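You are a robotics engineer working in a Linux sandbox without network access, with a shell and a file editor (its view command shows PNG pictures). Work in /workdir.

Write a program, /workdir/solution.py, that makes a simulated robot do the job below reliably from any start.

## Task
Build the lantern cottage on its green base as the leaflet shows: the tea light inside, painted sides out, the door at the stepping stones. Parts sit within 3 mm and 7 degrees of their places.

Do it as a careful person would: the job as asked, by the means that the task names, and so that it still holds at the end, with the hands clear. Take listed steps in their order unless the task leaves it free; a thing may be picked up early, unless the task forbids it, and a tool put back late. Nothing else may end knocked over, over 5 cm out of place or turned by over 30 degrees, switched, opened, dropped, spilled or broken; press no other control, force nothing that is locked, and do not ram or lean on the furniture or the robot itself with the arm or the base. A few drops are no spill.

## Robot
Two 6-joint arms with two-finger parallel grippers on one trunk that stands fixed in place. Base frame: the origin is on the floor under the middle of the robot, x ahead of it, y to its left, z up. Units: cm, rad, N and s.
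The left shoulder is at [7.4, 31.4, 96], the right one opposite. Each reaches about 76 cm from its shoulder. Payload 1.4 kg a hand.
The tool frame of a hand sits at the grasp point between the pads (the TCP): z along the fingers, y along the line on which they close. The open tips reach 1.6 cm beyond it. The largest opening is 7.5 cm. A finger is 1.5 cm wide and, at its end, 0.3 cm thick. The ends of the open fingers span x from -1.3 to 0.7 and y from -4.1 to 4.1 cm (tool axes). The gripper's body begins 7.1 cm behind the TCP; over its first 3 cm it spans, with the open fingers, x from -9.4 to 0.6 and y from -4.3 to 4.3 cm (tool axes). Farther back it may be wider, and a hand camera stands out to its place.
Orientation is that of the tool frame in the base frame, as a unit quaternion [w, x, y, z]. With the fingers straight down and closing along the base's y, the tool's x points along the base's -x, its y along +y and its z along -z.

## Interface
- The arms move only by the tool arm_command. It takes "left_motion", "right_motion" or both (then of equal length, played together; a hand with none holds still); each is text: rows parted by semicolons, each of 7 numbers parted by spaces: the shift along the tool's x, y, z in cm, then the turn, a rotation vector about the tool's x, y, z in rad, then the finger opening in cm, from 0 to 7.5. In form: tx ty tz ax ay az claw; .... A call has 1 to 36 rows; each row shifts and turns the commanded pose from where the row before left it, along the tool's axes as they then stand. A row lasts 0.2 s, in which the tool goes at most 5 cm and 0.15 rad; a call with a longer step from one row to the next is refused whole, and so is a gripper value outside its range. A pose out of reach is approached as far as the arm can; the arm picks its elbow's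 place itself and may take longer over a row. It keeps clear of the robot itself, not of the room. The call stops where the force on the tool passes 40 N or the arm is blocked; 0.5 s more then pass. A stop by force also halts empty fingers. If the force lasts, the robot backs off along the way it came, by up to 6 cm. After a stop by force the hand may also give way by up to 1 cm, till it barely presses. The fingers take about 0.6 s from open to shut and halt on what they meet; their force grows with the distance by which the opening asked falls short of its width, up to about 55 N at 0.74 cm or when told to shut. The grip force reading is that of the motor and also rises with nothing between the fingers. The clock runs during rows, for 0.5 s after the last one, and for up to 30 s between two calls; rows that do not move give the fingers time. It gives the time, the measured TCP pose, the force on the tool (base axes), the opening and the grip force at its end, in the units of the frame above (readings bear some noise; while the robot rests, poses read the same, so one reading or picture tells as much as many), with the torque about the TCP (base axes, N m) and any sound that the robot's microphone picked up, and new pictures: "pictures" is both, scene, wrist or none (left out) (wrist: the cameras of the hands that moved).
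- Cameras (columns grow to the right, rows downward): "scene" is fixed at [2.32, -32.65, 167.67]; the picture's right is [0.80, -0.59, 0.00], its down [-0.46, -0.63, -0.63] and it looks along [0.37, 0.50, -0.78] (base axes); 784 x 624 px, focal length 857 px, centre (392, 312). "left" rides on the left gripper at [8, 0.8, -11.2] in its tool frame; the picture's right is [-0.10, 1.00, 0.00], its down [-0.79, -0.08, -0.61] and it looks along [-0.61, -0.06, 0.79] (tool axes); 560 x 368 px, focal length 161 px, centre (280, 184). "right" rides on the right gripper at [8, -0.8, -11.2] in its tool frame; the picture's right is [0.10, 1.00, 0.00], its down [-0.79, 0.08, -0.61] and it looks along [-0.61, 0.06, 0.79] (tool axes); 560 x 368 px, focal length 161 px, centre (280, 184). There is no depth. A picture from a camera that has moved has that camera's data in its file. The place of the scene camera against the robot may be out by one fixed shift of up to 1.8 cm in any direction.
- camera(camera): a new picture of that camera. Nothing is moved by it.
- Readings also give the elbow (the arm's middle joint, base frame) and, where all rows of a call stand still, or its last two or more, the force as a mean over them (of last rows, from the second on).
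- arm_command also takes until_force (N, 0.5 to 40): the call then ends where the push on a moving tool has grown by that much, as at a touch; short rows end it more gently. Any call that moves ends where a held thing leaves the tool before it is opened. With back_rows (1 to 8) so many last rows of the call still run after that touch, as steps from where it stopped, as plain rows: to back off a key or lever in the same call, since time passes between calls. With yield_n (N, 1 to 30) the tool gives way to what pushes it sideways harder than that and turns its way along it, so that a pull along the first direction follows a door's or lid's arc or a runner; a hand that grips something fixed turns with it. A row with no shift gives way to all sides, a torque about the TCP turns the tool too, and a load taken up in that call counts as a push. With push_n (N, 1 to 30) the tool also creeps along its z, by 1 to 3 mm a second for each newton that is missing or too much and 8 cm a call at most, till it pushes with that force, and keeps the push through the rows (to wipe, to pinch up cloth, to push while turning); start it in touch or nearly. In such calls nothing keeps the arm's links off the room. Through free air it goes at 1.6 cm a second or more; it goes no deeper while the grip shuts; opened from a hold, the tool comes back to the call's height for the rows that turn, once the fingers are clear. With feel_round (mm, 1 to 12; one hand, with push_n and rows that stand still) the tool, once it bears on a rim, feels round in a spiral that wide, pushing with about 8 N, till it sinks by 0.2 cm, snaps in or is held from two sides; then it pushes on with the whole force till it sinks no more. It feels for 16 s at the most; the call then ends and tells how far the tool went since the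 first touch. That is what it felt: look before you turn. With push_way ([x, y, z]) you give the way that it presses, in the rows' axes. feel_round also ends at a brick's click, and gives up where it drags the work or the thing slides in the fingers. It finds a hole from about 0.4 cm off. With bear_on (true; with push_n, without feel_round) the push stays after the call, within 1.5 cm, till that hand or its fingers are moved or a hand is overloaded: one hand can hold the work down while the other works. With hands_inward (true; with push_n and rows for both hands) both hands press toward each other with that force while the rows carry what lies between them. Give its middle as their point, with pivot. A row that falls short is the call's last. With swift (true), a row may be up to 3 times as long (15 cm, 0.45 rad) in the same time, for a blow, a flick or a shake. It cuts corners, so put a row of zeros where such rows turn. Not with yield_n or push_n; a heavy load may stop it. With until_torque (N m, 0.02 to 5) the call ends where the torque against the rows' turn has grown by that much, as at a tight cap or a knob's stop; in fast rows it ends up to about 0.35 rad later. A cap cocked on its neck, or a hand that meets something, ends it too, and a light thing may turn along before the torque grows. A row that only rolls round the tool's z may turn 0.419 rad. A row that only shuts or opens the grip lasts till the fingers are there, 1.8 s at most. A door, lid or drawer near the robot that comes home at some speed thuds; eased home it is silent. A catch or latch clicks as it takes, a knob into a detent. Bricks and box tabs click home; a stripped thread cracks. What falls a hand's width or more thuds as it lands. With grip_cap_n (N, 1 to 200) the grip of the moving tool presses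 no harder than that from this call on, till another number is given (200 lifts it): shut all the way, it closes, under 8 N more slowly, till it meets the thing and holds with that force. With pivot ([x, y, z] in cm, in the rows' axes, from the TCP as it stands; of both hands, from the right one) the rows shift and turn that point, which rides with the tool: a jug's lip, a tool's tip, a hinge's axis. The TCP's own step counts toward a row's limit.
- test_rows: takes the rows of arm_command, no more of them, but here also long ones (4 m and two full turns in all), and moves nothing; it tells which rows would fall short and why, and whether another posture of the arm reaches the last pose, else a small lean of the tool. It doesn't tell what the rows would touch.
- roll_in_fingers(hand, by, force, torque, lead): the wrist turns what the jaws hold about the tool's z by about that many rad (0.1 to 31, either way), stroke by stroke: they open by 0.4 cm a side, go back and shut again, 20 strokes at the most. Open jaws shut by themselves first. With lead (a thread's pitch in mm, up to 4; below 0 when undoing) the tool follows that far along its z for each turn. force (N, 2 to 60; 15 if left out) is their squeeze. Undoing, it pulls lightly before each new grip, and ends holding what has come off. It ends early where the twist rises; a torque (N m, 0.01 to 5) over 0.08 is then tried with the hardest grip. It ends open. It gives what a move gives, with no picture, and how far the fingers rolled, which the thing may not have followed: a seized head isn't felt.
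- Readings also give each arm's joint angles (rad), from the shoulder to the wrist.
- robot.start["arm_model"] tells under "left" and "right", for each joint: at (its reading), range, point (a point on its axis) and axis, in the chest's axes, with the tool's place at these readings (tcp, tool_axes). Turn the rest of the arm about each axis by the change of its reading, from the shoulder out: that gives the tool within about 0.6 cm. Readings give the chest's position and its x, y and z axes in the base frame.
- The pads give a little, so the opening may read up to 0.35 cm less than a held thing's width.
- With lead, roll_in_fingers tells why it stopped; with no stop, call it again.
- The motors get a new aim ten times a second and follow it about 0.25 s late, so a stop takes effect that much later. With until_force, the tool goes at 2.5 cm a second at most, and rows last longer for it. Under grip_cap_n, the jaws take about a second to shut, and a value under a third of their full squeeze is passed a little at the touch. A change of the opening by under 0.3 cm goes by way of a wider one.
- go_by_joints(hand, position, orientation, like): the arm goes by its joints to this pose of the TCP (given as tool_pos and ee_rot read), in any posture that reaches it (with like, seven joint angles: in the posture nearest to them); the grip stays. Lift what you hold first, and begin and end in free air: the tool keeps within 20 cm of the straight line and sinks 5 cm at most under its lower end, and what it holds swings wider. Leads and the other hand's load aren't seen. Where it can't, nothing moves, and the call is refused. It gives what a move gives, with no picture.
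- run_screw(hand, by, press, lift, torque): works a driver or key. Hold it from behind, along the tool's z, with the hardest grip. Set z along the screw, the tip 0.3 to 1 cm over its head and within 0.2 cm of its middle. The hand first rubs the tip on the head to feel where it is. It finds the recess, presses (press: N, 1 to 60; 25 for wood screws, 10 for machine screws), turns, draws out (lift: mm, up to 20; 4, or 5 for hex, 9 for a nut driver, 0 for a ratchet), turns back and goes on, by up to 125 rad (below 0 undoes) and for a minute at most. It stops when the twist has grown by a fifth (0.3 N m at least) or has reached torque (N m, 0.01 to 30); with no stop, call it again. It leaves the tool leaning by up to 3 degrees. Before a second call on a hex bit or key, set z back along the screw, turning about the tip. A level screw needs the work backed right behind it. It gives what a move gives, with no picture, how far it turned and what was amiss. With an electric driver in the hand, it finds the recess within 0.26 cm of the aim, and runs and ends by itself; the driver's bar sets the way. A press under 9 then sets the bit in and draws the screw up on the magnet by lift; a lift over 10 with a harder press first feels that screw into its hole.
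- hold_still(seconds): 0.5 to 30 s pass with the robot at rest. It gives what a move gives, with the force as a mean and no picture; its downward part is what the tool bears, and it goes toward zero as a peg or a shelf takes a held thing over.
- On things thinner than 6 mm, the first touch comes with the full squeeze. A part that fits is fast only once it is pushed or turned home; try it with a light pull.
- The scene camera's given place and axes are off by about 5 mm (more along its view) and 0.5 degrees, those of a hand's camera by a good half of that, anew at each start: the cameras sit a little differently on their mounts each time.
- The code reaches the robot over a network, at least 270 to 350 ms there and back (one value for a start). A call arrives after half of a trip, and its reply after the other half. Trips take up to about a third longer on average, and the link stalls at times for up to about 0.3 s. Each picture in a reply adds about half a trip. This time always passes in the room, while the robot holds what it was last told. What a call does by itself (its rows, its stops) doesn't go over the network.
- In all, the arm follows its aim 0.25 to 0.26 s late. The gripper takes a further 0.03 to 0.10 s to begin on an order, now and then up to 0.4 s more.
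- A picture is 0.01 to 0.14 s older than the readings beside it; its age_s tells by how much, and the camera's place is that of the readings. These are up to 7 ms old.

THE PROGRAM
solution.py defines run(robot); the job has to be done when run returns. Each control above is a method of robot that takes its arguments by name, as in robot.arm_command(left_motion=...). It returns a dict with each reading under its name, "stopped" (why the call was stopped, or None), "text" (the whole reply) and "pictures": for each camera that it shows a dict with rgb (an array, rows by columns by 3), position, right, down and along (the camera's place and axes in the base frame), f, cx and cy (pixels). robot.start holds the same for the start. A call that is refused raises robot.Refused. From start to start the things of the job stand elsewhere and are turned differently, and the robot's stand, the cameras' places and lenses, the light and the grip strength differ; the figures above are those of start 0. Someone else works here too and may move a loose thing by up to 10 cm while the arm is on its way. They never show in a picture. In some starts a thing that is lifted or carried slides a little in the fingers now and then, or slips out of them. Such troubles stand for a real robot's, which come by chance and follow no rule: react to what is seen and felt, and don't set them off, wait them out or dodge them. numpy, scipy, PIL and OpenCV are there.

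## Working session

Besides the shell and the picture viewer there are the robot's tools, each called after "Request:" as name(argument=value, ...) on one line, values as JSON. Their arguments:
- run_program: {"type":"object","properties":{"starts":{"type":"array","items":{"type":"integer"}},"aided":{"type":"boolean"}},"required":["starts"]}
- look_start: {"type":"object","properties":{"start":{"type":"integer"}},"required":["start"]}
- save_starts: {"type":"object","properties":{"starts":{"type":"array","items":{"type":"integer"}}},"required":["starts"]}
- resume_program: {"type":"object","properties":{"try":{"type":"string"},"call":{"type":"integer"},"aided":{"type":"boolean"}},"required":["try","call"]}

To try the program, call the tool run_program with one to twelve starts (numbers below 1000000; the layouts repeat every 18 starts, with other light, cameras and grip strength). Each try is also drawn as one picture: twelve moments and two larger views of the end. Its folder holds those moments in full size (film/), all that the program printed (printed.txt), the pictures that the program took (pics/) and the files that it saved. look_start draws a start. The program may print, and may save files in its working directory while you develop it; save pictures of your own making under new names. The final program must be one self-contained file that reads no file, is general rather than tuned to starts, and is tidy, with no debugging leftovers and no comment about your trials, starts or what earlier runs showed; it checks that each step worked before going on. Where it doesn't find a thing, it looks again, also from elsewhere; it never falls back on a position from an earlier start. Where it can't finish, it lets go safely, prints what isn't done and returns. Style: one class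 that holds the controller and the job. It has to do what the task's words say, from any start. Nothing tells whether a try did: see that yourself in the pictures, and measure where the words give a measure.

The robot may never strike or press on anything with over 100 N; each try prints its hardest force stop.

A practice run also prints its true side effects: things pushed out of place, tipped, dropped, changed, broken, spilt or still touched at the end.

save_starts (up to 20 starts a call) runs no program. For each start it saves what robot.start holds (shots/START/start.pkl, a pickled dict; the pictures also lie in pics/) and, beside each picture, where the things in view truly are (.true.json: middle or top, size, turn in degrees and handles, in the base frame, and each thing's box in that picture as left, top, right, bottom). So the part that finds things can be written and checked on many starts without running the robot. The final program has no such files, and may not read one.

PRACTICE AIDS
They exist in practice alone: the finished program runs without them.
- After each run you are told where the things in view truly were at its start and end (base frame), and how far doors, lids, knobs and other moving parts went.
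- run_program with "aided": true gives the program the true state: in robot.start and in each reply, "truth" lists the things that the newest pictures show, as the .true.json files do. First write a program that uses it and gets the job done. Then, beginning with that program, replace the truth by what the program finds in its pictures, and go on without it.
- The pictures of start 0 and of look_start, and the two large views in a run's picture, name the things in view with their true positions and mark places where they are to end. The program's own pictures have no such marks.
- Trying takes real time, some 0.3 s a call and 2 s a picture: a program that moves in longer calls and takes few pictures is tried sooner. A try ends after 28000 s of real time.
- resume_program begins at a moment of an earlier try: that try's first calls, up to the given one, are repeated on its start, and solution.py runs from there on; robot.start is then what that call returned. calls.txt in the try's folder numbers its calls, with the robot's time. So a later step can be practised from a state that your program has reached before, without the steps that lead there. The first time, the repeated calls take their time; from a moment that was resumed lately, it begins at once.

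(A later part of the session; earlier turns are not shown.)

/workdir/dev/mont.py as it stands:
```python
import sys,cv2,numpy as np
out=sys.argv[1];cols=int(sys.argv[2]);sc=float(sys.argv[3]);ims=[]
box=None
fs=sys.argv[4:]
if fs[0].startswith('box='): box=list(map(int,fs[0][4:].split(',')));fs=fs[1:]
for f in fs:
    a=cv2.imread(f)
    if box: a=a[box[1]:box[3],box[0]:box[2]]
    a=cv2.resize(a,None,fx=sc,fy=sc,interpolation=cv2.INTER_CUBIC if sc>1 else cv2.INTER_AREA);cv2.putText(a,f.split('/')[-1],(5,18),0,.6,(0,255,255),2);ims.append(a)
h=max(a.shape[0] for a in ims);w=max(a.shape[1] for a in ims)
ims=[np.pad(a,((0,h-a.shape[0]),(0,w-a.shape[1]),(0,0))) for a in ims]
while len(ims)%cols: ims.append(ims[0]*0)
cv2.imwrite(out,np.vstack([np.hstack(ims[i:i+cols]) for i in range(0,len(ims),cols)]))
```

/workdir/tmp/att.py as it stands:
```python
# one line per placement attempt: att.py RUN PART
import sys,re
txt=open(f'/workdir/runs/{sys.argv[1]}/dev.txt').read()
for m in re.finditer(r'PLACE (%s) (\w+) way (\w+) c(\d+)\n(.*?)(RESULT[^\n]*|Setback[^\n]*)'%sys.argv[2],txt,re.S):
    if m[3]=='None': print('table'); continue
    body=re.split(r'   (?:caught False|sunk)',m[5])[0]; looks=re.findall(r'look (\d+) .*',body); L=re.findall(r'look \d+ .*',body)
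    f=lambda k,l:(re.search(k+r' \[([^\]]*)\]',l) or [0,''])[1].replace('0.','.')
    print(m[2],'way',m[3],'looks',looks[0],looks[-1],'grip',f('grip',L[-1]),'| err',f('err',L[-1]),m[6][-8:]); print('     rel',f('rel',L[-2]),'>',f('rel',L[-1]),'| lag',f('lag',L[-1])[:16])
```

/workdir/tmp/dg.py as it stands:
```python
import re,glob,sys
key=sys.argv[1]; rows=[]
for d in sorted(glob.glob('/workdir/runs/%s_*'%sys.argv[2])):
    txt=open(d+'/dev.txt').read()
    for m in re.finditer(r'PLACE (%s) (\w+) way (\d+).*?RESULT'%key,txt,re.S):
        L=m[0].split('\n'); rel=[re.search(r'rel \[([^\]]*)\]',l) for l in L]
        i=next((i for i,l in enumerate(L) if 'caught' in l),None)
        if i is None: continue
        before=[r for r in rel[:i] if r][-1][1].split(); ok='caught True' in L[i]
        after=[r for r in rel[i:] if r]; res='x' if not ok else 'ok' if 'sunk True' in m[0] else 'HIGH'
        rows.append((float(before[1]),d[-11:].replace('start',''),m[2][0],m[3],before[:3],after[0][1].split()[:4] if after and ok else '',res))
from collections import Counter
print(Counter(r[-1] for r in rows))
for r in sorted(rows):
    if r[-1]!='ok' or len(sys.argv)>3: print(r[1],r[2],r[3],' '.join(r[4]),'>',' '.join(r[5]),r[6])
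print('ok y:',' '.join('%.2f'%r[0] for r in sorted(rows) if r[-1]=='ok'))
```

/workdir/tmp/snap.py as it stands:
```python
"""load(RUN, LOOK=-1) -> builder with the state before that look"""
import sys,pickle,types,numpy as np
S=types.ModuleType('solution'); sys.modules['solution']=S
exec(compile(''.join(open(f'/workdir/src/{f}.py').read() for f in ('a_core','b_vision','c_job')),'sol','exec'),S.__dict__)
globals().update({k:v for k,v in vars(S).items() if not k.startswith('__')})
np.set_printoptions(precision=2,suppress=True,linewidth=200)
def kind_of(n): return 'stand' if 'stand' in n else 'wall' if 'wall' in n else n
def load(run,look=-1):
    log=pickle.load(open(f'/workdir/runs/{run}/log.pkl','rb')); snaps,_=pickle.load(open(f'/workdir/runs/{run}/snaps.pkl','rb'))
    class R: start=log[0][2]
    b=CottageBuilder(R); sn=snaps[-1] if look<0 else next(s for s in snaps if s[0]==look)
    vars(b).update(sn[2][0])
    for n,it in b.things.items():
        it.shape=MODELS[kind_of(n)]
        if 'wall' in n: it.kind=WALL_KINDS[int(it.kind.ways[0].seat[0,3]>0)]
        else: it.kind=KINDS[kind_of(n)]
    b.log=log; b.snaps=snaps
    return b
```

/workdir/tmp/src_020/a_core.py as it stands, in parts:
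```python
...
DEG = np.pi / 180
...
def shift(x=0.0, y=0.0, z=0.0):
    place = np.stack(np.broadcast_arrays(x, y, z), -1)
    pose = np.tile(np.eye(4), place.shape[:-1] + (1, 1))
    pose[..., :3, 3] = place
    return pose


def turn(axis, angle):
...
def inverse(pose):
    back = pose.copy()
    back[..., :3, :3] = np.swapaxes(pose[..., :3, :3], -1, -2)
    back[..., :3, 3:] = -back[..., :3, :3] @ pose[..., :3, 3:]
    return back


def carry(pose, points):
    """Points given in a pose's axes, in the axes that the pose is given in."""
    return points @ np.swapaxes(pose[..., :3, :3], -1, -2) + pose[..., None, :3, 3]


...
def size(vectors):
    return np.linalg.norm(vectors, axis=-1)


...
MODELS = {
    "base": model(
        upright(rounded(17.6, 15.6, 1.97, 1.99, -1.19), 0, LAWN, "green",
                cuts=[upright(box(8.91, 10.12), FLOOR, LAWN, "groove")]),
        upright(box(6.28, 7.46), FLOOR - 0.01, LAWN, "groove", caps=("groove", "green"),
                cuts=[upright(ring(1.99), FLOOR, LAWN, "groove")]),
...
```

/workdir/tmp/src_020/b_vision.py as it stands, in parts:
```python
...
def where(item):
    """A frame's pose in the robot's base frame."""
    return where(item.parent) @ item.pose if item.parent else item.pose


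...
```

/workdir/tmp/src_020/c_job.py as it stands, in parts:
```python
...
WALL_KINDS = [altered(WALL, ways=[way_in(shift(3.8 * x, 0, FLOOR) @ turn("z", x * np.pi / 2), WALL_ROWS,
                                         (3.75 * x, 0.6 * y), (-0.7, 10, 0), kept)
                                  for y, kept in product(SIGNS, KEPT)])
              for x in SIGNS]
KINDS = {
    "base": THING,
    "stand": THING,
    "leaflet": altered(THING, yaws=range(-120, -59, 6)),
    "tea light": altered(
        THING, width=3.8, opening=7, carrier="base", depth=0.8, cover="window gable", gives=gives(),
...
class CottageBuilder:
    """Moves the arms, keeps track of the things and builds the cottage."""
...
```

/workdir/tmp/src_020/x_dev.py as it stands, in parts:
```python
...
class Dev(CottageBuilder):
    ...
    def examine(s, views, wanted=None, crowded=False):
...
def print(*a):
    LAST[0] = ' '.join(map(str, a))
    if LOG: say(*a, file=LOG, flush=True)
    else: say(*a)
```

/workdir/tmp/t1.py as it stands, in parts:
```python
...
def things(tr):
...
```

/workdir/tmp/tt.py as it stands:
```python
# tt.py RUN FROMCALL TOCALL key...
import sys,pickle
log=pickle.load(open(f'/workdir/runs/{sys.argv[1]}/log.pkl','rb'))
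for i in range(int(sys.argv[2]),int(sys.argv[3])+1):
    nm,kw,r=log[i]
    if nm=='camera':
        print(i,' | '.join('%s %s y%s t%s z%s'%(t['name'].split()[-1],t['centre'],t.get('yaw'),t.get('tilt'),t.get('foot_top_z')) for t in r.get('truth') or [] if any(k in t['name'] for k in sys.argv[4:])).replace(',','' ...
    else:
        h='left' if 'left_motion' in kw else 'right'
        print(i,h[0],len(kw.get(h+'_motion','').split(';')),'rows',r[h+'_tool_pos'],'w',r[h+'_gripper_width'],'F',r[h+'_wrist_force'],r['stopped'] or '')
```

```bash
cd /workdir; python tmp/endcheck.py 020 | cut -c1-80; grep -c "" /dev/null; grep -H "slipped out\|slid down" runs/01[0-9]_*/dev.txt runs/020_*/dev.txt | cut -c6-90; cat tmp/slips.py | head -30
```

```text
020_start59 7 base moved 0.0 max 0.21 1 chim 0.20 0 wall-1 0.21 1
020_start63 7 base moved 0.1 max 0.18 1
020_start65 7 base moved 0.0 max 0.16 1
020_start68 7 base moved 0.0 max 0.24 0 chim 0.24 0
020_start69 7 base moved 0.0 max 0.16 0
020_start70 7 base moved 0.0 max 0.16 0
020_start71 7 base moved 0.0 max 0.11 1
020_start72 7 base moved 0.0 max 0.20 1 chim 0.20 1
020_start73 7 base moved 0.0 max 0.32 0 roof 0.23 0 chim 0.32 0
020_start74 7 base moved 6.9 max 0.18 3
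020_start75 6 base moved 0.0 max 37.92 79 door 17.40 79 roof 37.92 15 chim 22.39
020_start76 7 base moved 0.0 max 0.16 1
0
011_start0/dev.txt:the roof slipped out of the fingers
013_start6/dev.txt:Setback: the roof slipped out of the fingers.
014_start16/dev.txt:Setback: the roof slipped out of the fingers.
015_start28/dev.txt:Setback: the roof slipped out of the fingers.
017_start26/dev.txt:Setback: the door gable slid down as it was lifted.
017_start41/dev.txt:Setback: the window gable slid down as it was lifted.
018_start53/dev.txt:Setback: the window gable slid down as it was lifted.
018_start54/dev.txt:Setback: the window gable slipped out of the fingers.
018_start58/dev.txt:Setback: the window gable slid down as it was lifted.
019_start54/dev.txt:Setback: the second wall slid down as it was lifted.
019_start56/dev.txt:Setback: the roof slipped out of the fingers.
020_start71/dev.txt:Setback: the window gable slid down as it was lifted.
020_start75/dev.txt:Setback: the first wall slipped out of the fingers.
import pickle,glob,numpy as np,sys
from scipy.spatial.transform import Rotation
for f in sorted(glob.glob('runs/*/log.pkl')):
    if len(sys.argv)>1 and not any(a in f for a in sys.argv[1:]): continue
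    try: log=pickle.load(open(f,'rb'))
    except Exception as e: continue
    held={}; last=None; out=[]
    for i,(nm,kw,r) in enumerate(log):
        if nm=='arm_command':
            last=r; h='left' if 'left_motion' in kw else 'right'
            if h+'_motion' not in kw: continue
            op=float(kw[h+'_motion'].split(';')[-1].split()[-1])
            if op>0.5: held.pop(h,None)
            elif h not in held and r.get('truth'):
                p=np.array(r[h+'_tool_pos']); c=[t for t in r['truth'] if 'foot_top_z' in t and 'stand' not in t['name'] and 'base' not in t['name']]
                if not c: continue
                t=min(c,key=lambda t:np.linalg.norm(np.array(t['centre'])+(0,0,.35*np.ptp(t['foot_top_z']))-p)); w,*v=r[h+'_ee_rot']; R=Rotation.from_quat([*v,w]).as_matrix()
                held[h]=[t['name'],(np.array(t['centre'])-p)@R,i,0,t['centre'][2]]
        elif nm=='camera' and last and kw['camera'] in held and r.get('truth'):
            h=kw['camera']; n,rel,i0,k,z0=held[h]; p=np.array(last[h+'_tool_pos']); c=[t for t in r['truth'] if t['name']==n]
            if not c: continue
            t=min(c,key=lambda t:np.linalg.norm(np.array(t['centre'])-p)); w,*v=last[h+'_ee_rot']; R=Rotation.from_quat([*v,w]).as_matrix()
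            now=(np.array(t['centre'])-p)@R; d=now-rel
            if np.linalg.norm(d)>1.1: out.append('%s c%d look%d d%.1f dz%.1f tilt%s w%.1f'%(n.split()[-1],i,k,np.linalg.norm(d),(R@d)[2],t.get('tilt'),last[h+'_gripper_width']))
            held[h][1]=now; held[h][3]+=1
    if out: print(f.split('/')[1],' | '.join(out[:5]),flush=True)
```

```bash
cd /workdir; awk '/  look/{n=$2} /slipped/{print n}' runs/020_start75/dev.txt; grep -n "PICK first" runs/020_start75/dev.txt; python tmp/v.py 020_start75 46 64 gtp | cut -c1-150 | head -50
```

```text
70
113:PICK first wall right c125
132:PICK first wall left c150
   fresh [0.03 0.00 0.05 0.00 -0.07 0.00]
 48 c111 g[.04 .01 -.02 -0.1 0.1 0.2]
   width 1.12
 plan W2 left 0.2 way 0 give [0. 0. 0.] grasp [-1.15 -0.01  4.9 ] [ 0.5  -0.   -0.87] 0.0s
PLACE W2 left way 0 c111
   SLID [0.21 0.00 0.31 0.00 2.20 0.00]
 49 c113 g[.25 .01 .29 -0.1 2.3 0.1]
 50 c115 g[.26 .01 .29 -0.0 2.3 0.1]
 51 c117 g[.25 .01 .29 0.0 2.3 0.1]
 52 c119 g[.25 .01 .28 0.1 2.3 0.0]
   caught True looks 1
 53 c122 g[.25 .01 .29 0.0 2.2 0.1]
   sunk True
  T (50.4 -4.3 78.3 -76 1 75.2 81.4)
RESULT W2 seated
  T (50.4 -4.3 78.2 -77 0 75.2 81.3)
 plan W1 right 8.2 way None give [0. 0. 0.] grasp [0.  0.  4.9] [-0.34  0.   -0.94] 1.4s
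PICK W1 right c125
   fresh [-0.07 0.00 0.05 0.00 0.01 0.00]
 58 c135 g[.04 -.02 -.03 -0.2 0.1 -0.0]
   width 1.12
 plan W1 right 8.3 way None give [0. 0. 0.] grasp [-0.05 -0.02  4.88] [-0.34  0.   -0.94] 0.6s
PLACE W1 right way None c135
 59 c137 g[.03 -.00 -.03 -0.1 -0.1 -0.1]
 60 c139 g[.03 -.00 -.04 -0.1 -0.1 -0.0]
 61 c141 g[.03 -.01 -.03 -0.1 -0.0 -0.0]
 62 c143 g[.03 -.00 -.04 -0.1 -0.1 -0.0]
 63 c145 g[.03 -.00 -.04 -0.1 -0.0 -0.0]
 64 c147 g[.03 -.00 -.04 -0.1 -0.0 0.0]
```

```bash
cd /workdir; python tmp/v.py 020_start75 65 73 gtp | cut -c1-150 | head -24; python tmp/tt.py 020_start75 157 166 wall | cut -c1-170; python tmp/signed.py 020 | grep "73\|mean"; python tmp/v.py 020_start73 125 170 rt | cut -c1-120 | sed -n '/PICK roof/,$p'
```

```text
RESULT W1 table
  T (36.5 9.4 77.1 -125 0 74 80.1)
 plan W1 left 4.0 way 3 give [0. 0. 0.] grasp [-1.2  0.   4.9] [-0.77  0.   -0.64] 0.1s
PICK W1 left c150
   fresh [0.07 0.00 -0.13 0.00 -0.18 0.00]
 70 c162 g[.03 -.01 -.09 -0.5 -0.1 0.4]
   width 1.16
 plan W1 left 1.9 way 3 give [0. 0. 0.] grasp [-1.28 -0.01  4.86] [-0.76  0.01 -0.64] 0.0s
PLACE W1 left way 3 c162
   STOPPED stopped in row 15 (left hand): the held thing left the tool; the commanded pose is now the measured one
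Setback: the W1 slipped out of the fingers.
   find W1 (13,) {} none
   find W1 () {'fallen': True} merit 38 at [41.63 15.51 74.57] moved [4.64 6.56 0.57 -20.28 -89.87 36.40]
 plan W1 left 155.4 way None give [-14.   0.   0.] grasp [-1.2  0.   4.9] [-0.17  0.   -0.98] 1.4s
Setback: the W1 is out of reach.
 plan W1 left 154.0 way None give [-14.   0.   0.] grasp [-1.2  0.   4.9] [-0.17  0.   -0.98] 1.6s
Setback: the W1 is out of reach.
 plan W1 left 154.7 way None give [-14.   0.   0.] grasp [-1.2  0.   4.9] [-0.17  0.   -0.98] 1.3s
Setback: the W1 is out of reach.
 plan W1 left 155.3 way None give [-14.   0.   0.] grasp [-1.2  0.   4.9] [-0.17  0.   -0.98] 1.6s
Setback: the W1 is out of reach.
 plan W1 left 155.4 way None give [-14.   0.   0.] grasp [-1.2  0.   4.9] [-0.17  0.   -0.98] 1.3s
Setback: the W1 is out of reach.
 plan W1 left 155.4 way None give [-14.   0.   0.] grasp [-1.2  0.   4.9] [-0.17  0.   -0.98] 1.4s
157 wall [50.4 -4.3 78.2] y-77.0 t0 z[75.2 81.3] | wall [36.5 9.4 77.1] y-125.0 t0 z[74.0 80.1]
158 l 2 rows [36.63, 8.88, 79.46] w 4.52 F [-1.4, 2.7, -0.3] 
159 wall [50.4 -4.3 78.2] y-77.0 t0 z[75.2 81.3] | wall [36.5 9.4 77.1] y-125.0 t0 z[74.0 80.1]
160 l 1 rows [36.67, 8.98, 79.5] w 1.16 F [0.0, 0.0, -0.7] 
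161 l 6 rows [36.51, 9.15, 82.92] w 1.16 F [1.0, -0.8, -1.3] 
162 wall [50.4 -4.3 78.2] y-77.0 t0 z[75.2 81.3] | wall [36.4 9.5 80.4] y-125.0 t2 z[77.3 83.5]
163 l 36 rows [37.89, 6.12, 92.78] w 0.0 F [1.0, 0.5, 0.1] stopped in row 15 (left hand): the held thing left the tool; the commanded pose is now the measured one
164 l 1 rows [37.89, 6.11, 92.79] w 2.48 F [0.0, 0.1, 0.6] 
165 l 11 rows [35.74, 1.65, 96.27] w 2.48 F [0.9, -0.4, 0.6] 
166 wall [50.4 -4.3 78.2] y-77.0 t0 z[75.2 81.3] | wall [38.2 15.5 74.6] y-79.0 t90 z[74.0 75.2]
020_start73 roof [-0.05  0.22  0.05] chim [-0.01  0.31  0.  ] gables y 0.12 0.02
ligh 12 mean [-0.01 -0.02  0.  ] sd [0.1  0.06 0.  ] min [-0.13 -0.12  0.  ] max [0.11 0.07 0.  ]
wind 12 mean [-0.01  0.06  0.05] sd [0.06 0.04 0.  ] min [-0.1  -0.01  0.05] max [0.09 0.12 0.05]
wall+1 12 mean [ 0.01  0.08 -0.01] sd [0.03 0.07 0.  ] min [-0.05 -0.09 -0.01] max [ 0.07  0.16 -0.01]
wall-1 11 mean [-0.02  0.1  -0.01] sd [0.03 0.06 0.  ] min [-0.08  0.01 -0.01] max [ 0.05  0.21 -0.01]
door 11 mean [-0.03  0.02  0.05] sd [0.04 0.07 0.  ] min [-0.09 -0.09  0.05] max [0.03 0.14 0.05]
roof 11 mean [-0.02 -0.04  0.05] sd [0.05 0.09 0.  ] min [-0.1  -0.13  0.05] max [0.06 0.22 0.05]
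chim 11 mean [ 0.06 -0.04  0.07] sd [0.09 0.13 0.04] min [-0.15 -0.2   0.  ] max [0.17 0.31 0.1 ]
PICK roof left c294
   fresh [-0.05 0.00 0.08 0.00 0.28 0.00]
   width 1.36
PLACE roof left way 0 c303
 132 c305 r[-.45 -.97 3.0 -1.9 0.8 0.5]
 133 c307 r[-.13 -.47 1.1 -1.6 0.6 -0.5]
 134 c309 r[-.14 -.38 1.1 -1.2 0.5 -0.0]
 135 c311 r[.07 -.07 1.7 -0.3 -0.2 0.1]
 136 c313 r[-.04 .14 1.1 0.0 -0.1 -0.1]
 137 c315 r[-.08 .03 .98 -0.1 -0.0 -0.0]
 138 c317 r[-.03 .09 .01 0.2 0.0 -0.0]
   sunk True
  T (55.8 3.8 84.4 -102 1 79.8 88.9)
RESULT roof seated
  T (55.9 3.8 84.3 -102 0 79.8 88.8)
PICK chimney left c320
   fresh [-0.02 0.00 -0.01 0.00 0.10 0.00]
   width 2.24
PLACE chimney left way 10 c329
 144 c331 r[-.65 -.44 4.2 8.7 8.7 -0.8]
 145 c333 r[-.67 -.59 1.9 9.2 9.2 -0.8]
 146 c335 r[-.66 -.51 1.3 9.2 8.8 -0.1]
 147 c337 r[-.31 -.38 1.4 9.1 9.1 -1.1]
 148 c339 r[.14 .12 1.0 8.6 9.3 -0.5]
 149 c341 r[.24 .03 1.0 8.1 9.5 -0.9]
 150 c343 r[.23 .03 1.0 8.0 9.6 -0.7]
 151 c345 r[.29 -.20 .98 7.4 9.7 -0.8]
   caught False looks 4
 152 c349 r[.36 -.15 5.0 6.3 9.0 -0.5]
RESULT chimney held
  T (59.5 2.9 94.3 -13 11 92.6 96.0)
PLACE chimney left way 9 c349
 153 c351 r[-.55 -.59 4.1 -8.8 -8.6 -1.1]
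 154 c353 r[-.56 -.65 2.5 -9.1 -9.0 -0.6]
 155 c355 r[-.66 -.36 1.7 -9.2 -9.1 -0.8]
 156 c357 r[.04 .18 .69 -9.2 -8.6 -0.8]
   caught True looks 1
 157 c360 r[.06 .18 .01 -0.1 -0.1 0.2]
   sunk True
  T (59.6 3 89.1 -12 1 87.6 90.5)
RESULT chimney seated
  T (59.5 3 89 -12 0 87.6 90.5)
The cottage is built.
```

```bash
cd /workdir; cat > tmp/ch.py <<'EOF'
import sys; sys.path.insert(0,'/workdir/tmp')
from snap import *
import glob,re,os
rows=[]
for d in sorted(glob.glob('/workdir/runs/01[7-9]_*')+glob.glob('/workdir/runs/020_*')):
    txt=open(d+'/dev.txt').read()
    m=list(re.finditer(r'  look (\d+) c(\d+) [^\n]*\n   sunk True\n[^\n]*\n(?:[^\n]*\n){0,3}RESULT chimney seated',txt))
    if not m: continue
    L,c=int(m[-1][1]),int(m[-1][2])
    snaps,_=pickle.load(open(d+'/snaps.pkl','rb')); log=pickle.load(open(d+'/log.pkl','rb'))
    sn=next(s for s in snaps if s[0]==L); st,v,wanted,crowded=sn[2]
    class R: start=log[0][2]
    b=CottageBuilder(R); vars(b).update(st)
    for n,it in b.things.items():
        it.shape=MODELS[kind_of(n)]
        it.kind=WALL_KINDS[int(it.kind.ways[0].seat[0,3]>0)] if 'wall' in n else KINDS[kind_of(n)]
    v.image=log[c][2]['pictures'][v.tool.name]['rgb'].astype(np.float32); b.examine([v],wanted,crowded)
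    B=inverse(where(b.things['base'])); ch=carry(B@where(b.things['chimney']),np.array([[0,0,.5]]))[0][:2]-(0,3.59); rf=carry(B@where(b.things['roof']),np.array([[0,3.59,7.8]]))[0][:2]-(0,3.59)
    tb=[t for r in log for t in r[2].get('truth') or [] if 'base' in t['name']][-1]; tc=[t for r in log[c:] for t in r[2].get('truth') or [] if 'chimney' in t['name']][-1]
    # the base's yaw is rounded to a degree: take the mean yaw of the gables too
    T=shift(*tb['centre'][:2],0)@turn('z',tb['yaw']*DEG)@shift(-1.99,1.19); tr=carry(inverse(T),np.array([tc['centre']]))[0][:2]-(0,3.59)
    rows.append(np.r_[tr,ch,rf])
    if size(tr)>.19 or size(tr-ch)>.17: print(d[-11:],tr,ch,rf)
A=np.array(rows); print(len(A),'true sd',A[:,:2].std(0),'tool est err',(A[:,2:4]-A[:,:2]).mean(0),(A[:,2:4]-A[:,:2]).std(0),'roof est err',(A[:,4:]-A[:,:2]).mean(0),(A[:,4:]-A[:,:2]).std(0))
EOF
python tmp/ch.py
```

```text
017_start26 [-0.15  0.22] [-0.11  0.16] [-0.03  0.02]
017_start37 [0.01 0.22] [-0.01  0.32] [-0.04  0.33]
017_start39 [-0.01 -0.11] [-0.25 -0.01] [-0.02  0.06]
017_start40 [-0.07  0.18] [0.08 0.38] [0.13 0.14]
017_start44 [-0.04  0.3 ] [-0.15  0.09] [-0.05  0.05]
017_start45 [0.04 0.13] [0.01 0.33] [0.03 0.18]
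018_start36 [ 0.14 -0.14] [ 0.14 -0.16] [ 0.06 -0.15]
018_start49 [-0.07 -0.07] [0.1  0.18] [0.02 0.07]
018_start53 [ 0.12 -0.04] [ 0.11 -0.23] [ 0.06 -0.14]
018_start58 [ 0.01 -0.13] [0.17 0.23] [0.13 0.04]
018_start60 [-0.06 -0.14] [ 0.12 -0.14] [ 0.05 -0.08]
019_start54 [ 0.14 -0.14] [ 0.14 -0.29] [ 0.07 -0.08]
019_start56 [-0.17 -0.15] [-0.11 -0.13] [ 0.   -0.07]
019_start57 [-0.11 -0.09] [-0.34 -0.08] [-0.07  0.01]
019_start61 [ 0.07 -0.05] [ 0.08 -0.25] [ 0.02 -0.13]
019_start64 [-0.14 -0.14] [-0.07 -0.04] [ 0.01 -0.3 ]
019_start67 [-0.07 -0.07] [0.08 0.18] [0.06 0.1 ]
020_start65 [0.1 0. ] [0.07 0.19] [-0.01  0.12]
020_start68 [ 0.07 -0.2 ] [-0.03 -0.05] [-0.05 -0.  ]
020_start71 [ 0.02 -0.03] [ 0.07 -0.3 ] [ 0.03 -0.21]
020_start72 [ 0.14 -0.14] [ 0.13 -0.2 ] [ 0.05 -0.14]
020_start73 [-0.01  0.31] [-0.02  0.39] [0.04 0.21]
020_start76 [ 0.12 -0.04] [0.18 0.17] [0.12 0.12]
43 true sd [0.1  0.12] tool est err [0.01 0.02] [0.09 0.14] roof est err [0.02 0.03] [0.09 0.11]
```

```bash
cd /workdir; python tmp/dg.py "door gable" 020 all; python tmp/dg.py "window gable" "0[12][0789]" ; python tmp/dg.py "chimney" "0[12][0789]"
```

```text
Counter({'ok': 11, 'HIGH': 4, 'x': 1})
020_59 l 2 0.02 -0.00 0.26 > 0.43 -0.48 0.76 -0.20 HIGH
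020_73 l 1 -0.00 0.03 0.08 > 0.04 -0.02 -0.09 3.94 ok
020_71 l 2 0.14 0.05 0.41 > 0.13 0.09 0.41 0.41 ok
020_65 l 0 0.02 0.06 0.13 > 0.04 -0.01 -0.01 -0.16 ok
020_74 l 0 -0.02 0.06 0.18 > 0.02 0.02 0.21 0.48 ok
020_63 l 0 0.03 0.09 0.26 > 0.06 0.03 0.25 0.17 ok
020_72 l 2 -0.03 0.10 0.19 > 0.01 0.04 -0.09 0.41 ok
020_76 l 0 -0.03 0.11 0.19 > 0.01 -0.04 0.08 -0.07 ok
020_69 r 0 0.03 0.12 0.45 > 0.05 0.03 0.00 0.04 ok
020_59 l 0 0.09 0.13 0.54 > 0.08 0.03 -0.03 0.54 ok
020_68 l 0 0.03 0.13 0.46 > 0.06 -0.04 0.01 0.52 ok
020_70 l 2 0.03 0.17 0.31 > 0.08 0.01 -0.07 0.50 ok
020_69 l 2 0.16 0.25 0.48 > 0.23 -0.60 0.49 -0.99 HIGH
020_70 l 0 0.02 0.26 0.47 > 0.10 -0.23 0.71 0.13 HIGH
020_69 l 2 0.32 0.29 0.48 > 0.26 -0.63 0.47 -0.82 HIGH
020_69 l 0 0.50 0.30 0.62 >  x
ok y: 0.03 0.05 0.06 0.06 0.09 0.10 0.11 0.12 0.13 0.13 0.17Traceback (most recent call last):
  File "/workdir/tmp/dg.py", line 4, in <module>
    txt=open(d+'/dev.txt').read()
        ~~~~^^^^^^^^^^^^^^
FileNotFoundError: [Errno 2] No such file or directory: '/workdir/runs/010_start12/dev.txt'
Traceback (most recent call last):
  File "/workdir/tmp/dg.py", line 4, in <module>
    txt=open(d+'/dev.txt').read()
        ~~~~^^^^^^^^^^^^^^
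FileNotFoundError: [Errno 2] No such file or directory: '/workdir/runs/010_start12/dev.txt'
```

```bash
cd /workdir; for r in 59 69 70; do python tmp/att.py 020_start$r "door gable" | grep -v table | cut -c1-110; done; grep -n "PLACE door" runs/020_start{59,69,70}/dev.txt | cut -c6-80
```

```text
left way 2 looks 57 65 grip .03 -.02 -.29 -.02 .11 -.06 | err -.03 -.04 .06 -.09 ble held
     rel .02 -.00 .26 9.33 4.24 -.70 > .43 -.48 .76 -.20 .53 .77 | lag -.32 -.18 -.81 .
left way 0 looks 76 81 grip .28 .01 -.02 .02 .33 .03 | err .01 -.03 .08 -.01 e seated
     rel .09 .13 .54 9.43 -3.93 .80 > .08 .03 -.03 .54 -.11 .58 | lag .02 -.10 -.05 -.
left way 2 looks 59 63 grip .29 -.04 .09 -.18 .29 -.33 | err .11 .02 .72 -.16 ble held
     rel .16 .25 .48 9.03 3.46 -.67 > .23 -.60 .49 -.99 .63 .08 | lag -.27 .08 -.72 .7
left way 0 looks 65 68 grip .31 -.05 .09 -.28 .24 -.32 | err .34 -.04 .58 -.25 ble held
     rel -.69 -.65 1.06 1.14 -3.47 .25 > .50 .30 .62 9.74 -3.22 .30 | lag -.08 -.07 -.24 .
left way 2 looks 70 74 grip .30 -.05 .09 -.25 .27 -.41 | err .14 -.04 .70 -.08 ble held
     rel .32 .29 .48 9.33 3.15 -.55 > .26 -.63 .47 -.82 .44 -.02 | lag -.35 -.04 -.72 .
right way 0 looks 85 90 grip .02 .01 -.04 .02 .29 .06 | err .03 .04 .12 -.07 e seated
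     rel .03 .12 .45 8.93 -4.10 1.00 > .05 .03 .00 .04 -.83 -.44 | lag .03 -.14 -.25 -.
left way 0 looks 51 55 grip -.11 .02 .04 -.05 .17 .19 | err .06 .03 .10 -.09 ble held
     rel .02 .26 .47 9.25 -4.05 .17 > .10 -.23 .71 .13 -.49 -.41 | lag .04 .01 -.96 .29
left way 2 looks 57 61 grip -.11 .01 .04 .02 .14 .04 | err .06 -.01 .11 -.01 e seated
     rel .03 .17 .31 9.64 4.22 -.71 > .08 .01 -.07 .50 -.08 -.01 | lag -.01 .03 -.18 -.
020_start59/dev.txt:121:PLACE door gable left way 2 c129
020_start59/dev.txt:138:PLACE door gable left way None c152
020_start59/dev.txt:155:PLACE door gable left way 0 c174
020_start69/dev.txt:110:PLACE door gable left way None c114
020_start69/dev.txt:130:PLACE door gable left way 2 c136
020_start69/dev.txt:143:PLACE door gable left way 0 c150
020_start69/dev.txt:153:PLACE door gable left way 2 c161
020_start69/dev.txt:166:PLACE door gable left way None c175
020_start69/dev.txt:184:PLACE door gable right way 0 c196
020_start70/dev.txt:114:PLACE door gable left way 0 c120
020_start70/dev.txt:127:PLACE door gable left way 2 c134
```

```bash
cd /workdir; python tmp/v.py 020_start59 57 65 rl; python tmp/tt.py 020_start59 139 149 door wall | cut -c1-190; python tmp/tt.py 020_start70 126 132 door wall | cut -c1-190;  python tmp/v.py 020_start69 57 63 ger | cut -c1-130
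```

```text
 57 c132 r[-.48 -.92 3.0 9.7 2.6 -0.3] l[.21 -.26 .39 -0.6 -0.1 -0.2]
 58 c134 r[-.73 -1.6 2.2 9.1 3.5 -0.6] l[-.52 .01 -.26 0.1 1.0 0.2]
 59 c136 r[-.60 -.64 1.6 10.8 3.5 -0.3] l[.40 .01 .38 -0.1 -0.9 0.0]
 60 c138 r[-.64 -1.2 1.9 10.0 3.4 -0.3] l[-.02 -.03 .10 -0.1 -0.0 0.0]
 61 c140 r[-.48 -.04 .80 11.2 3.3 -0.0] l[.45 -.05 .58 -0.2 -1.1 -0.1]
 62 c142 r[-.64 -.96 1.8 9.4 3.7 -0.5] l[-.28 -.03 -.42 0.2 0.6 0.2]
 63 c144 r[-.59 -.62 1.2 9.8 3.6 -0.2] l[-.04 -.09 .19 0.1 0.2 -0.2]
 64 c146 r[.02 -.00 .26 9.3 4.2 -0.7] l[-.29 .29 -.03 0.7 0.7 0.2]
   caught True looks 1
 65 c149 r[.43 -.48 .76 -0.2 0.5 0.8] l[-.32 -.18 -.81 0.7 0.4 -0.5]
   sunk False
139 l 3 rows [52.22, 11.56, 83.84] w 1.15 F [2.0, -0.7, -1.9] 
140 gable [51.5 11.3 81.6] y91.0 t13 z[76.0 87.1] | wall [46.0 15.3 78.2] y-180.0 t0 z[75.2 81.3] | wall [45.9 7.7 78.2] y1.0 t0 z[75.2 81.3]
141 l 3 rows [52.9, 11.58, 84.84] w 1.15 F [-1.4, 1.2, -0.5] 
142 gable [52.2 11.2 82.6] y90.0 t11 z[77.0 88.2] | wall [46.0 15.3 78.2] y-180.0 t0 z[75.2 81.3] | wall [45.9 7.7 78.2] y1.0 t0 z[75.2 81.3]
143 l 2 rows [52.65, 11.66, 84.3] w 1.15 F [1.5, -0.6, -1.4] 
144 gable [51.9 11.3 82.0] y91.0 t11 z[76.5 87.6] | wall [46.0 15.3 78.2] y-180.0 t0 z[75.2 81.3] | wall [45.9 7.7 78.2] y1.0 t0 z[75.2 81.3]
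145 l 15 rows [51.83, 12.5, 83.38] w 1.15 F [5.0, -1.7, -1.0] 
146 gable [51.2 11.9 81.1] y90.0 t11 z[75.5 86.7] | wall [45.9 15.3 78.2] y-180.0 t0 z[75.2 81.3] | wall [45.9 7.7 78.2] y0.0 t0 z[75.2 81.3]
147 l 13 rows [51.0, 12.32, 83.24] w 1.15 F [0.1, 0.0, 0.2] 
148 l 3 rows [51.01, 12.17, 83.21] w 1.15 F [0.9, 0.5, 3.3] 
149 gable [50.9 12.0 81.3] y91.0 t1 z[76.0 86.7] | wall [45.9 15.3 78.2] y-180.0 t0 z[75.2 81.3] | wall [45.9 7.7 78.2] y0.0 t0 z[75.2 81.3]
126 gable [45.1 1.8 82.0] y-24.0 t11 z[76.4 87.6] | wall [50.8 5.8 78.2] y67.0 t0 z[75.2 81.3] | wall [43.8 8.8 78.2] y-113.0 t0 z[75.2 81.3]
127 l 14 rows [44.64, 2.21, 83.42] w 1.14 F [1.9, -1.1, -1.3] 
128 gable [44.9 2.7 81.4] y-24.0 t10 z[75.7 87.0] | wall [50.8 5.8 78.2] y67.0 t0 z[75.2 81.3] | wall [43.8 8.8 78.2] y-114.0 t0 z[75.2 81.3]
129 l 14 rows [45.35, 2.8, 83.35] w 1.14 F [2.6, -2.4, 1.1] 
130 l 3 rows [45.39, 2.84, 83.29] w 1.14 F [-1.2, 0.5, 2.4] 
131 gable [45.3 2.9 81.3] y-24.0 t1 z[76.0 86.7] | wall [50.8 5.8 78.2] y67.0 t0 z[75.2 81.3] | wall [43.8 8.8 78.2] y-114.0 t0 z[75.2 81.3]
132 l 5 rows [45.53, 2.58, 83.71] w 1.14 F [0.2, -0.9, -1.0] 
 57 c133 LOST DG
   fresh [0.29 0.00 0.07 0.00 0.11 0.00]
 58 c136 g[.30 -.03 .09 -0.2 0.2 -0.1] e[.13 -.18 .49 0.0]
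   width 1.16
PLACE DG left way 2 c136
 59 c138 g[.30 -.03 .09 -0.1 0.4 -0.2] e[.17 -.04 .70 -0.2] r[-.82 -2.0 3.5 9.8 2.4 -0.9]
 60 c140 g[.30 -.03 .09 -0.2 0.3 -0.2] e[.15 .07 .78 -0.4] r[-.67 -1.0 1.5 10.8 3.1 -0.2]
 61 c142 g[.31 -.03 .09 -0.2 0.3 -0.3] e[.17 .01 .79 -0.3] r[-.47 -.48 1.2 10.6 3.0 -0.4]
 62 c144 g[.30 -.03 .09 -0.2 0.2 -0.3] e[.17 .00 .83 -0.3] r[.16 .25 .48 9.0 3.5 -0.7]
   caught True looks 1
 63 c147 g[.29 -.04 .09 -0.2 0.3 -0.3] e[.11 .02 .72 -0.2] r[.23 -.60 .49 -1.0 0.6 0.1]
   sunk False
```

```bash
cd /workdir; python tmp/v.py 020_start69 52 59 svtp | cut -c1-130; python dev/mont.py tmp/m.png 3 0.55 runs/020_start69/look0{54,55,56,57,58,62}.jpg
```

```text
 52 c121 s[-.01 -.04 -.04 0.0 -0.1 0.0] DG 81 .88, roof 110 .41
 53 c123 s[.02 -.02 .03 -0.0 0.0 0.1] DG 74 .85, roof 116 .39
 54 c126 s[.06 -.01 -.05 -0.1 0.1 0.2] roof 181 .58
RESULT DG table
  T (49.9 29 79.3 103 0 74 84.6)
 plan DG left 1.7 way 2 give [0. 0. 0.] grasp [0.  0.  7.2] [-0.87  0.   -0.5 ] 0.1s
PICK DG left c126
   find DG (13,) {} merit 14 at [50.11 28.   73.91] moved [0.08 -0.84 -0.09 -0.15 0.14 0.80]
   find roof (13,) {} merit 123 at [36.29 22.65 73.97] moved [-2.39 4.48 -0.03 0.22 -0.04 -0.38]
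 55 c129 s[-.06 -.15 -.19 -0.4 -0.3 -0.1] DG 119 .59
   find DG (13,) {} none
 56 c131 s[.06 -.01 .05 -0.0 -0.1 0.1] leaflet 96 .63, DG's stand 92 .56 LOST DG
 57 c133 s[.02 .06 -.03 -0.0 0.1 0.1] leaflet 88 .63, DG's stand 93 .53 LOST DG
   fresh [0.29 0.00 0.07 0.00 0.11 0.00]
 58 c136 s[.02 -.03 -.05 -0.0 0.0 -0.0] DG 113 .51
   width 1.16
 plan DG left 0.0 way 2 give [0. 0. 0.] grasp [-0.07 -0.03  7.51] [-0.87  0.   -0.5 ] 0.0s
PLACE DG left way 2 c136
 59 c138 s[.28 .03 -.29 0.1 -0.2 0.0] leaflet 23 .50, DG 96 .44
```

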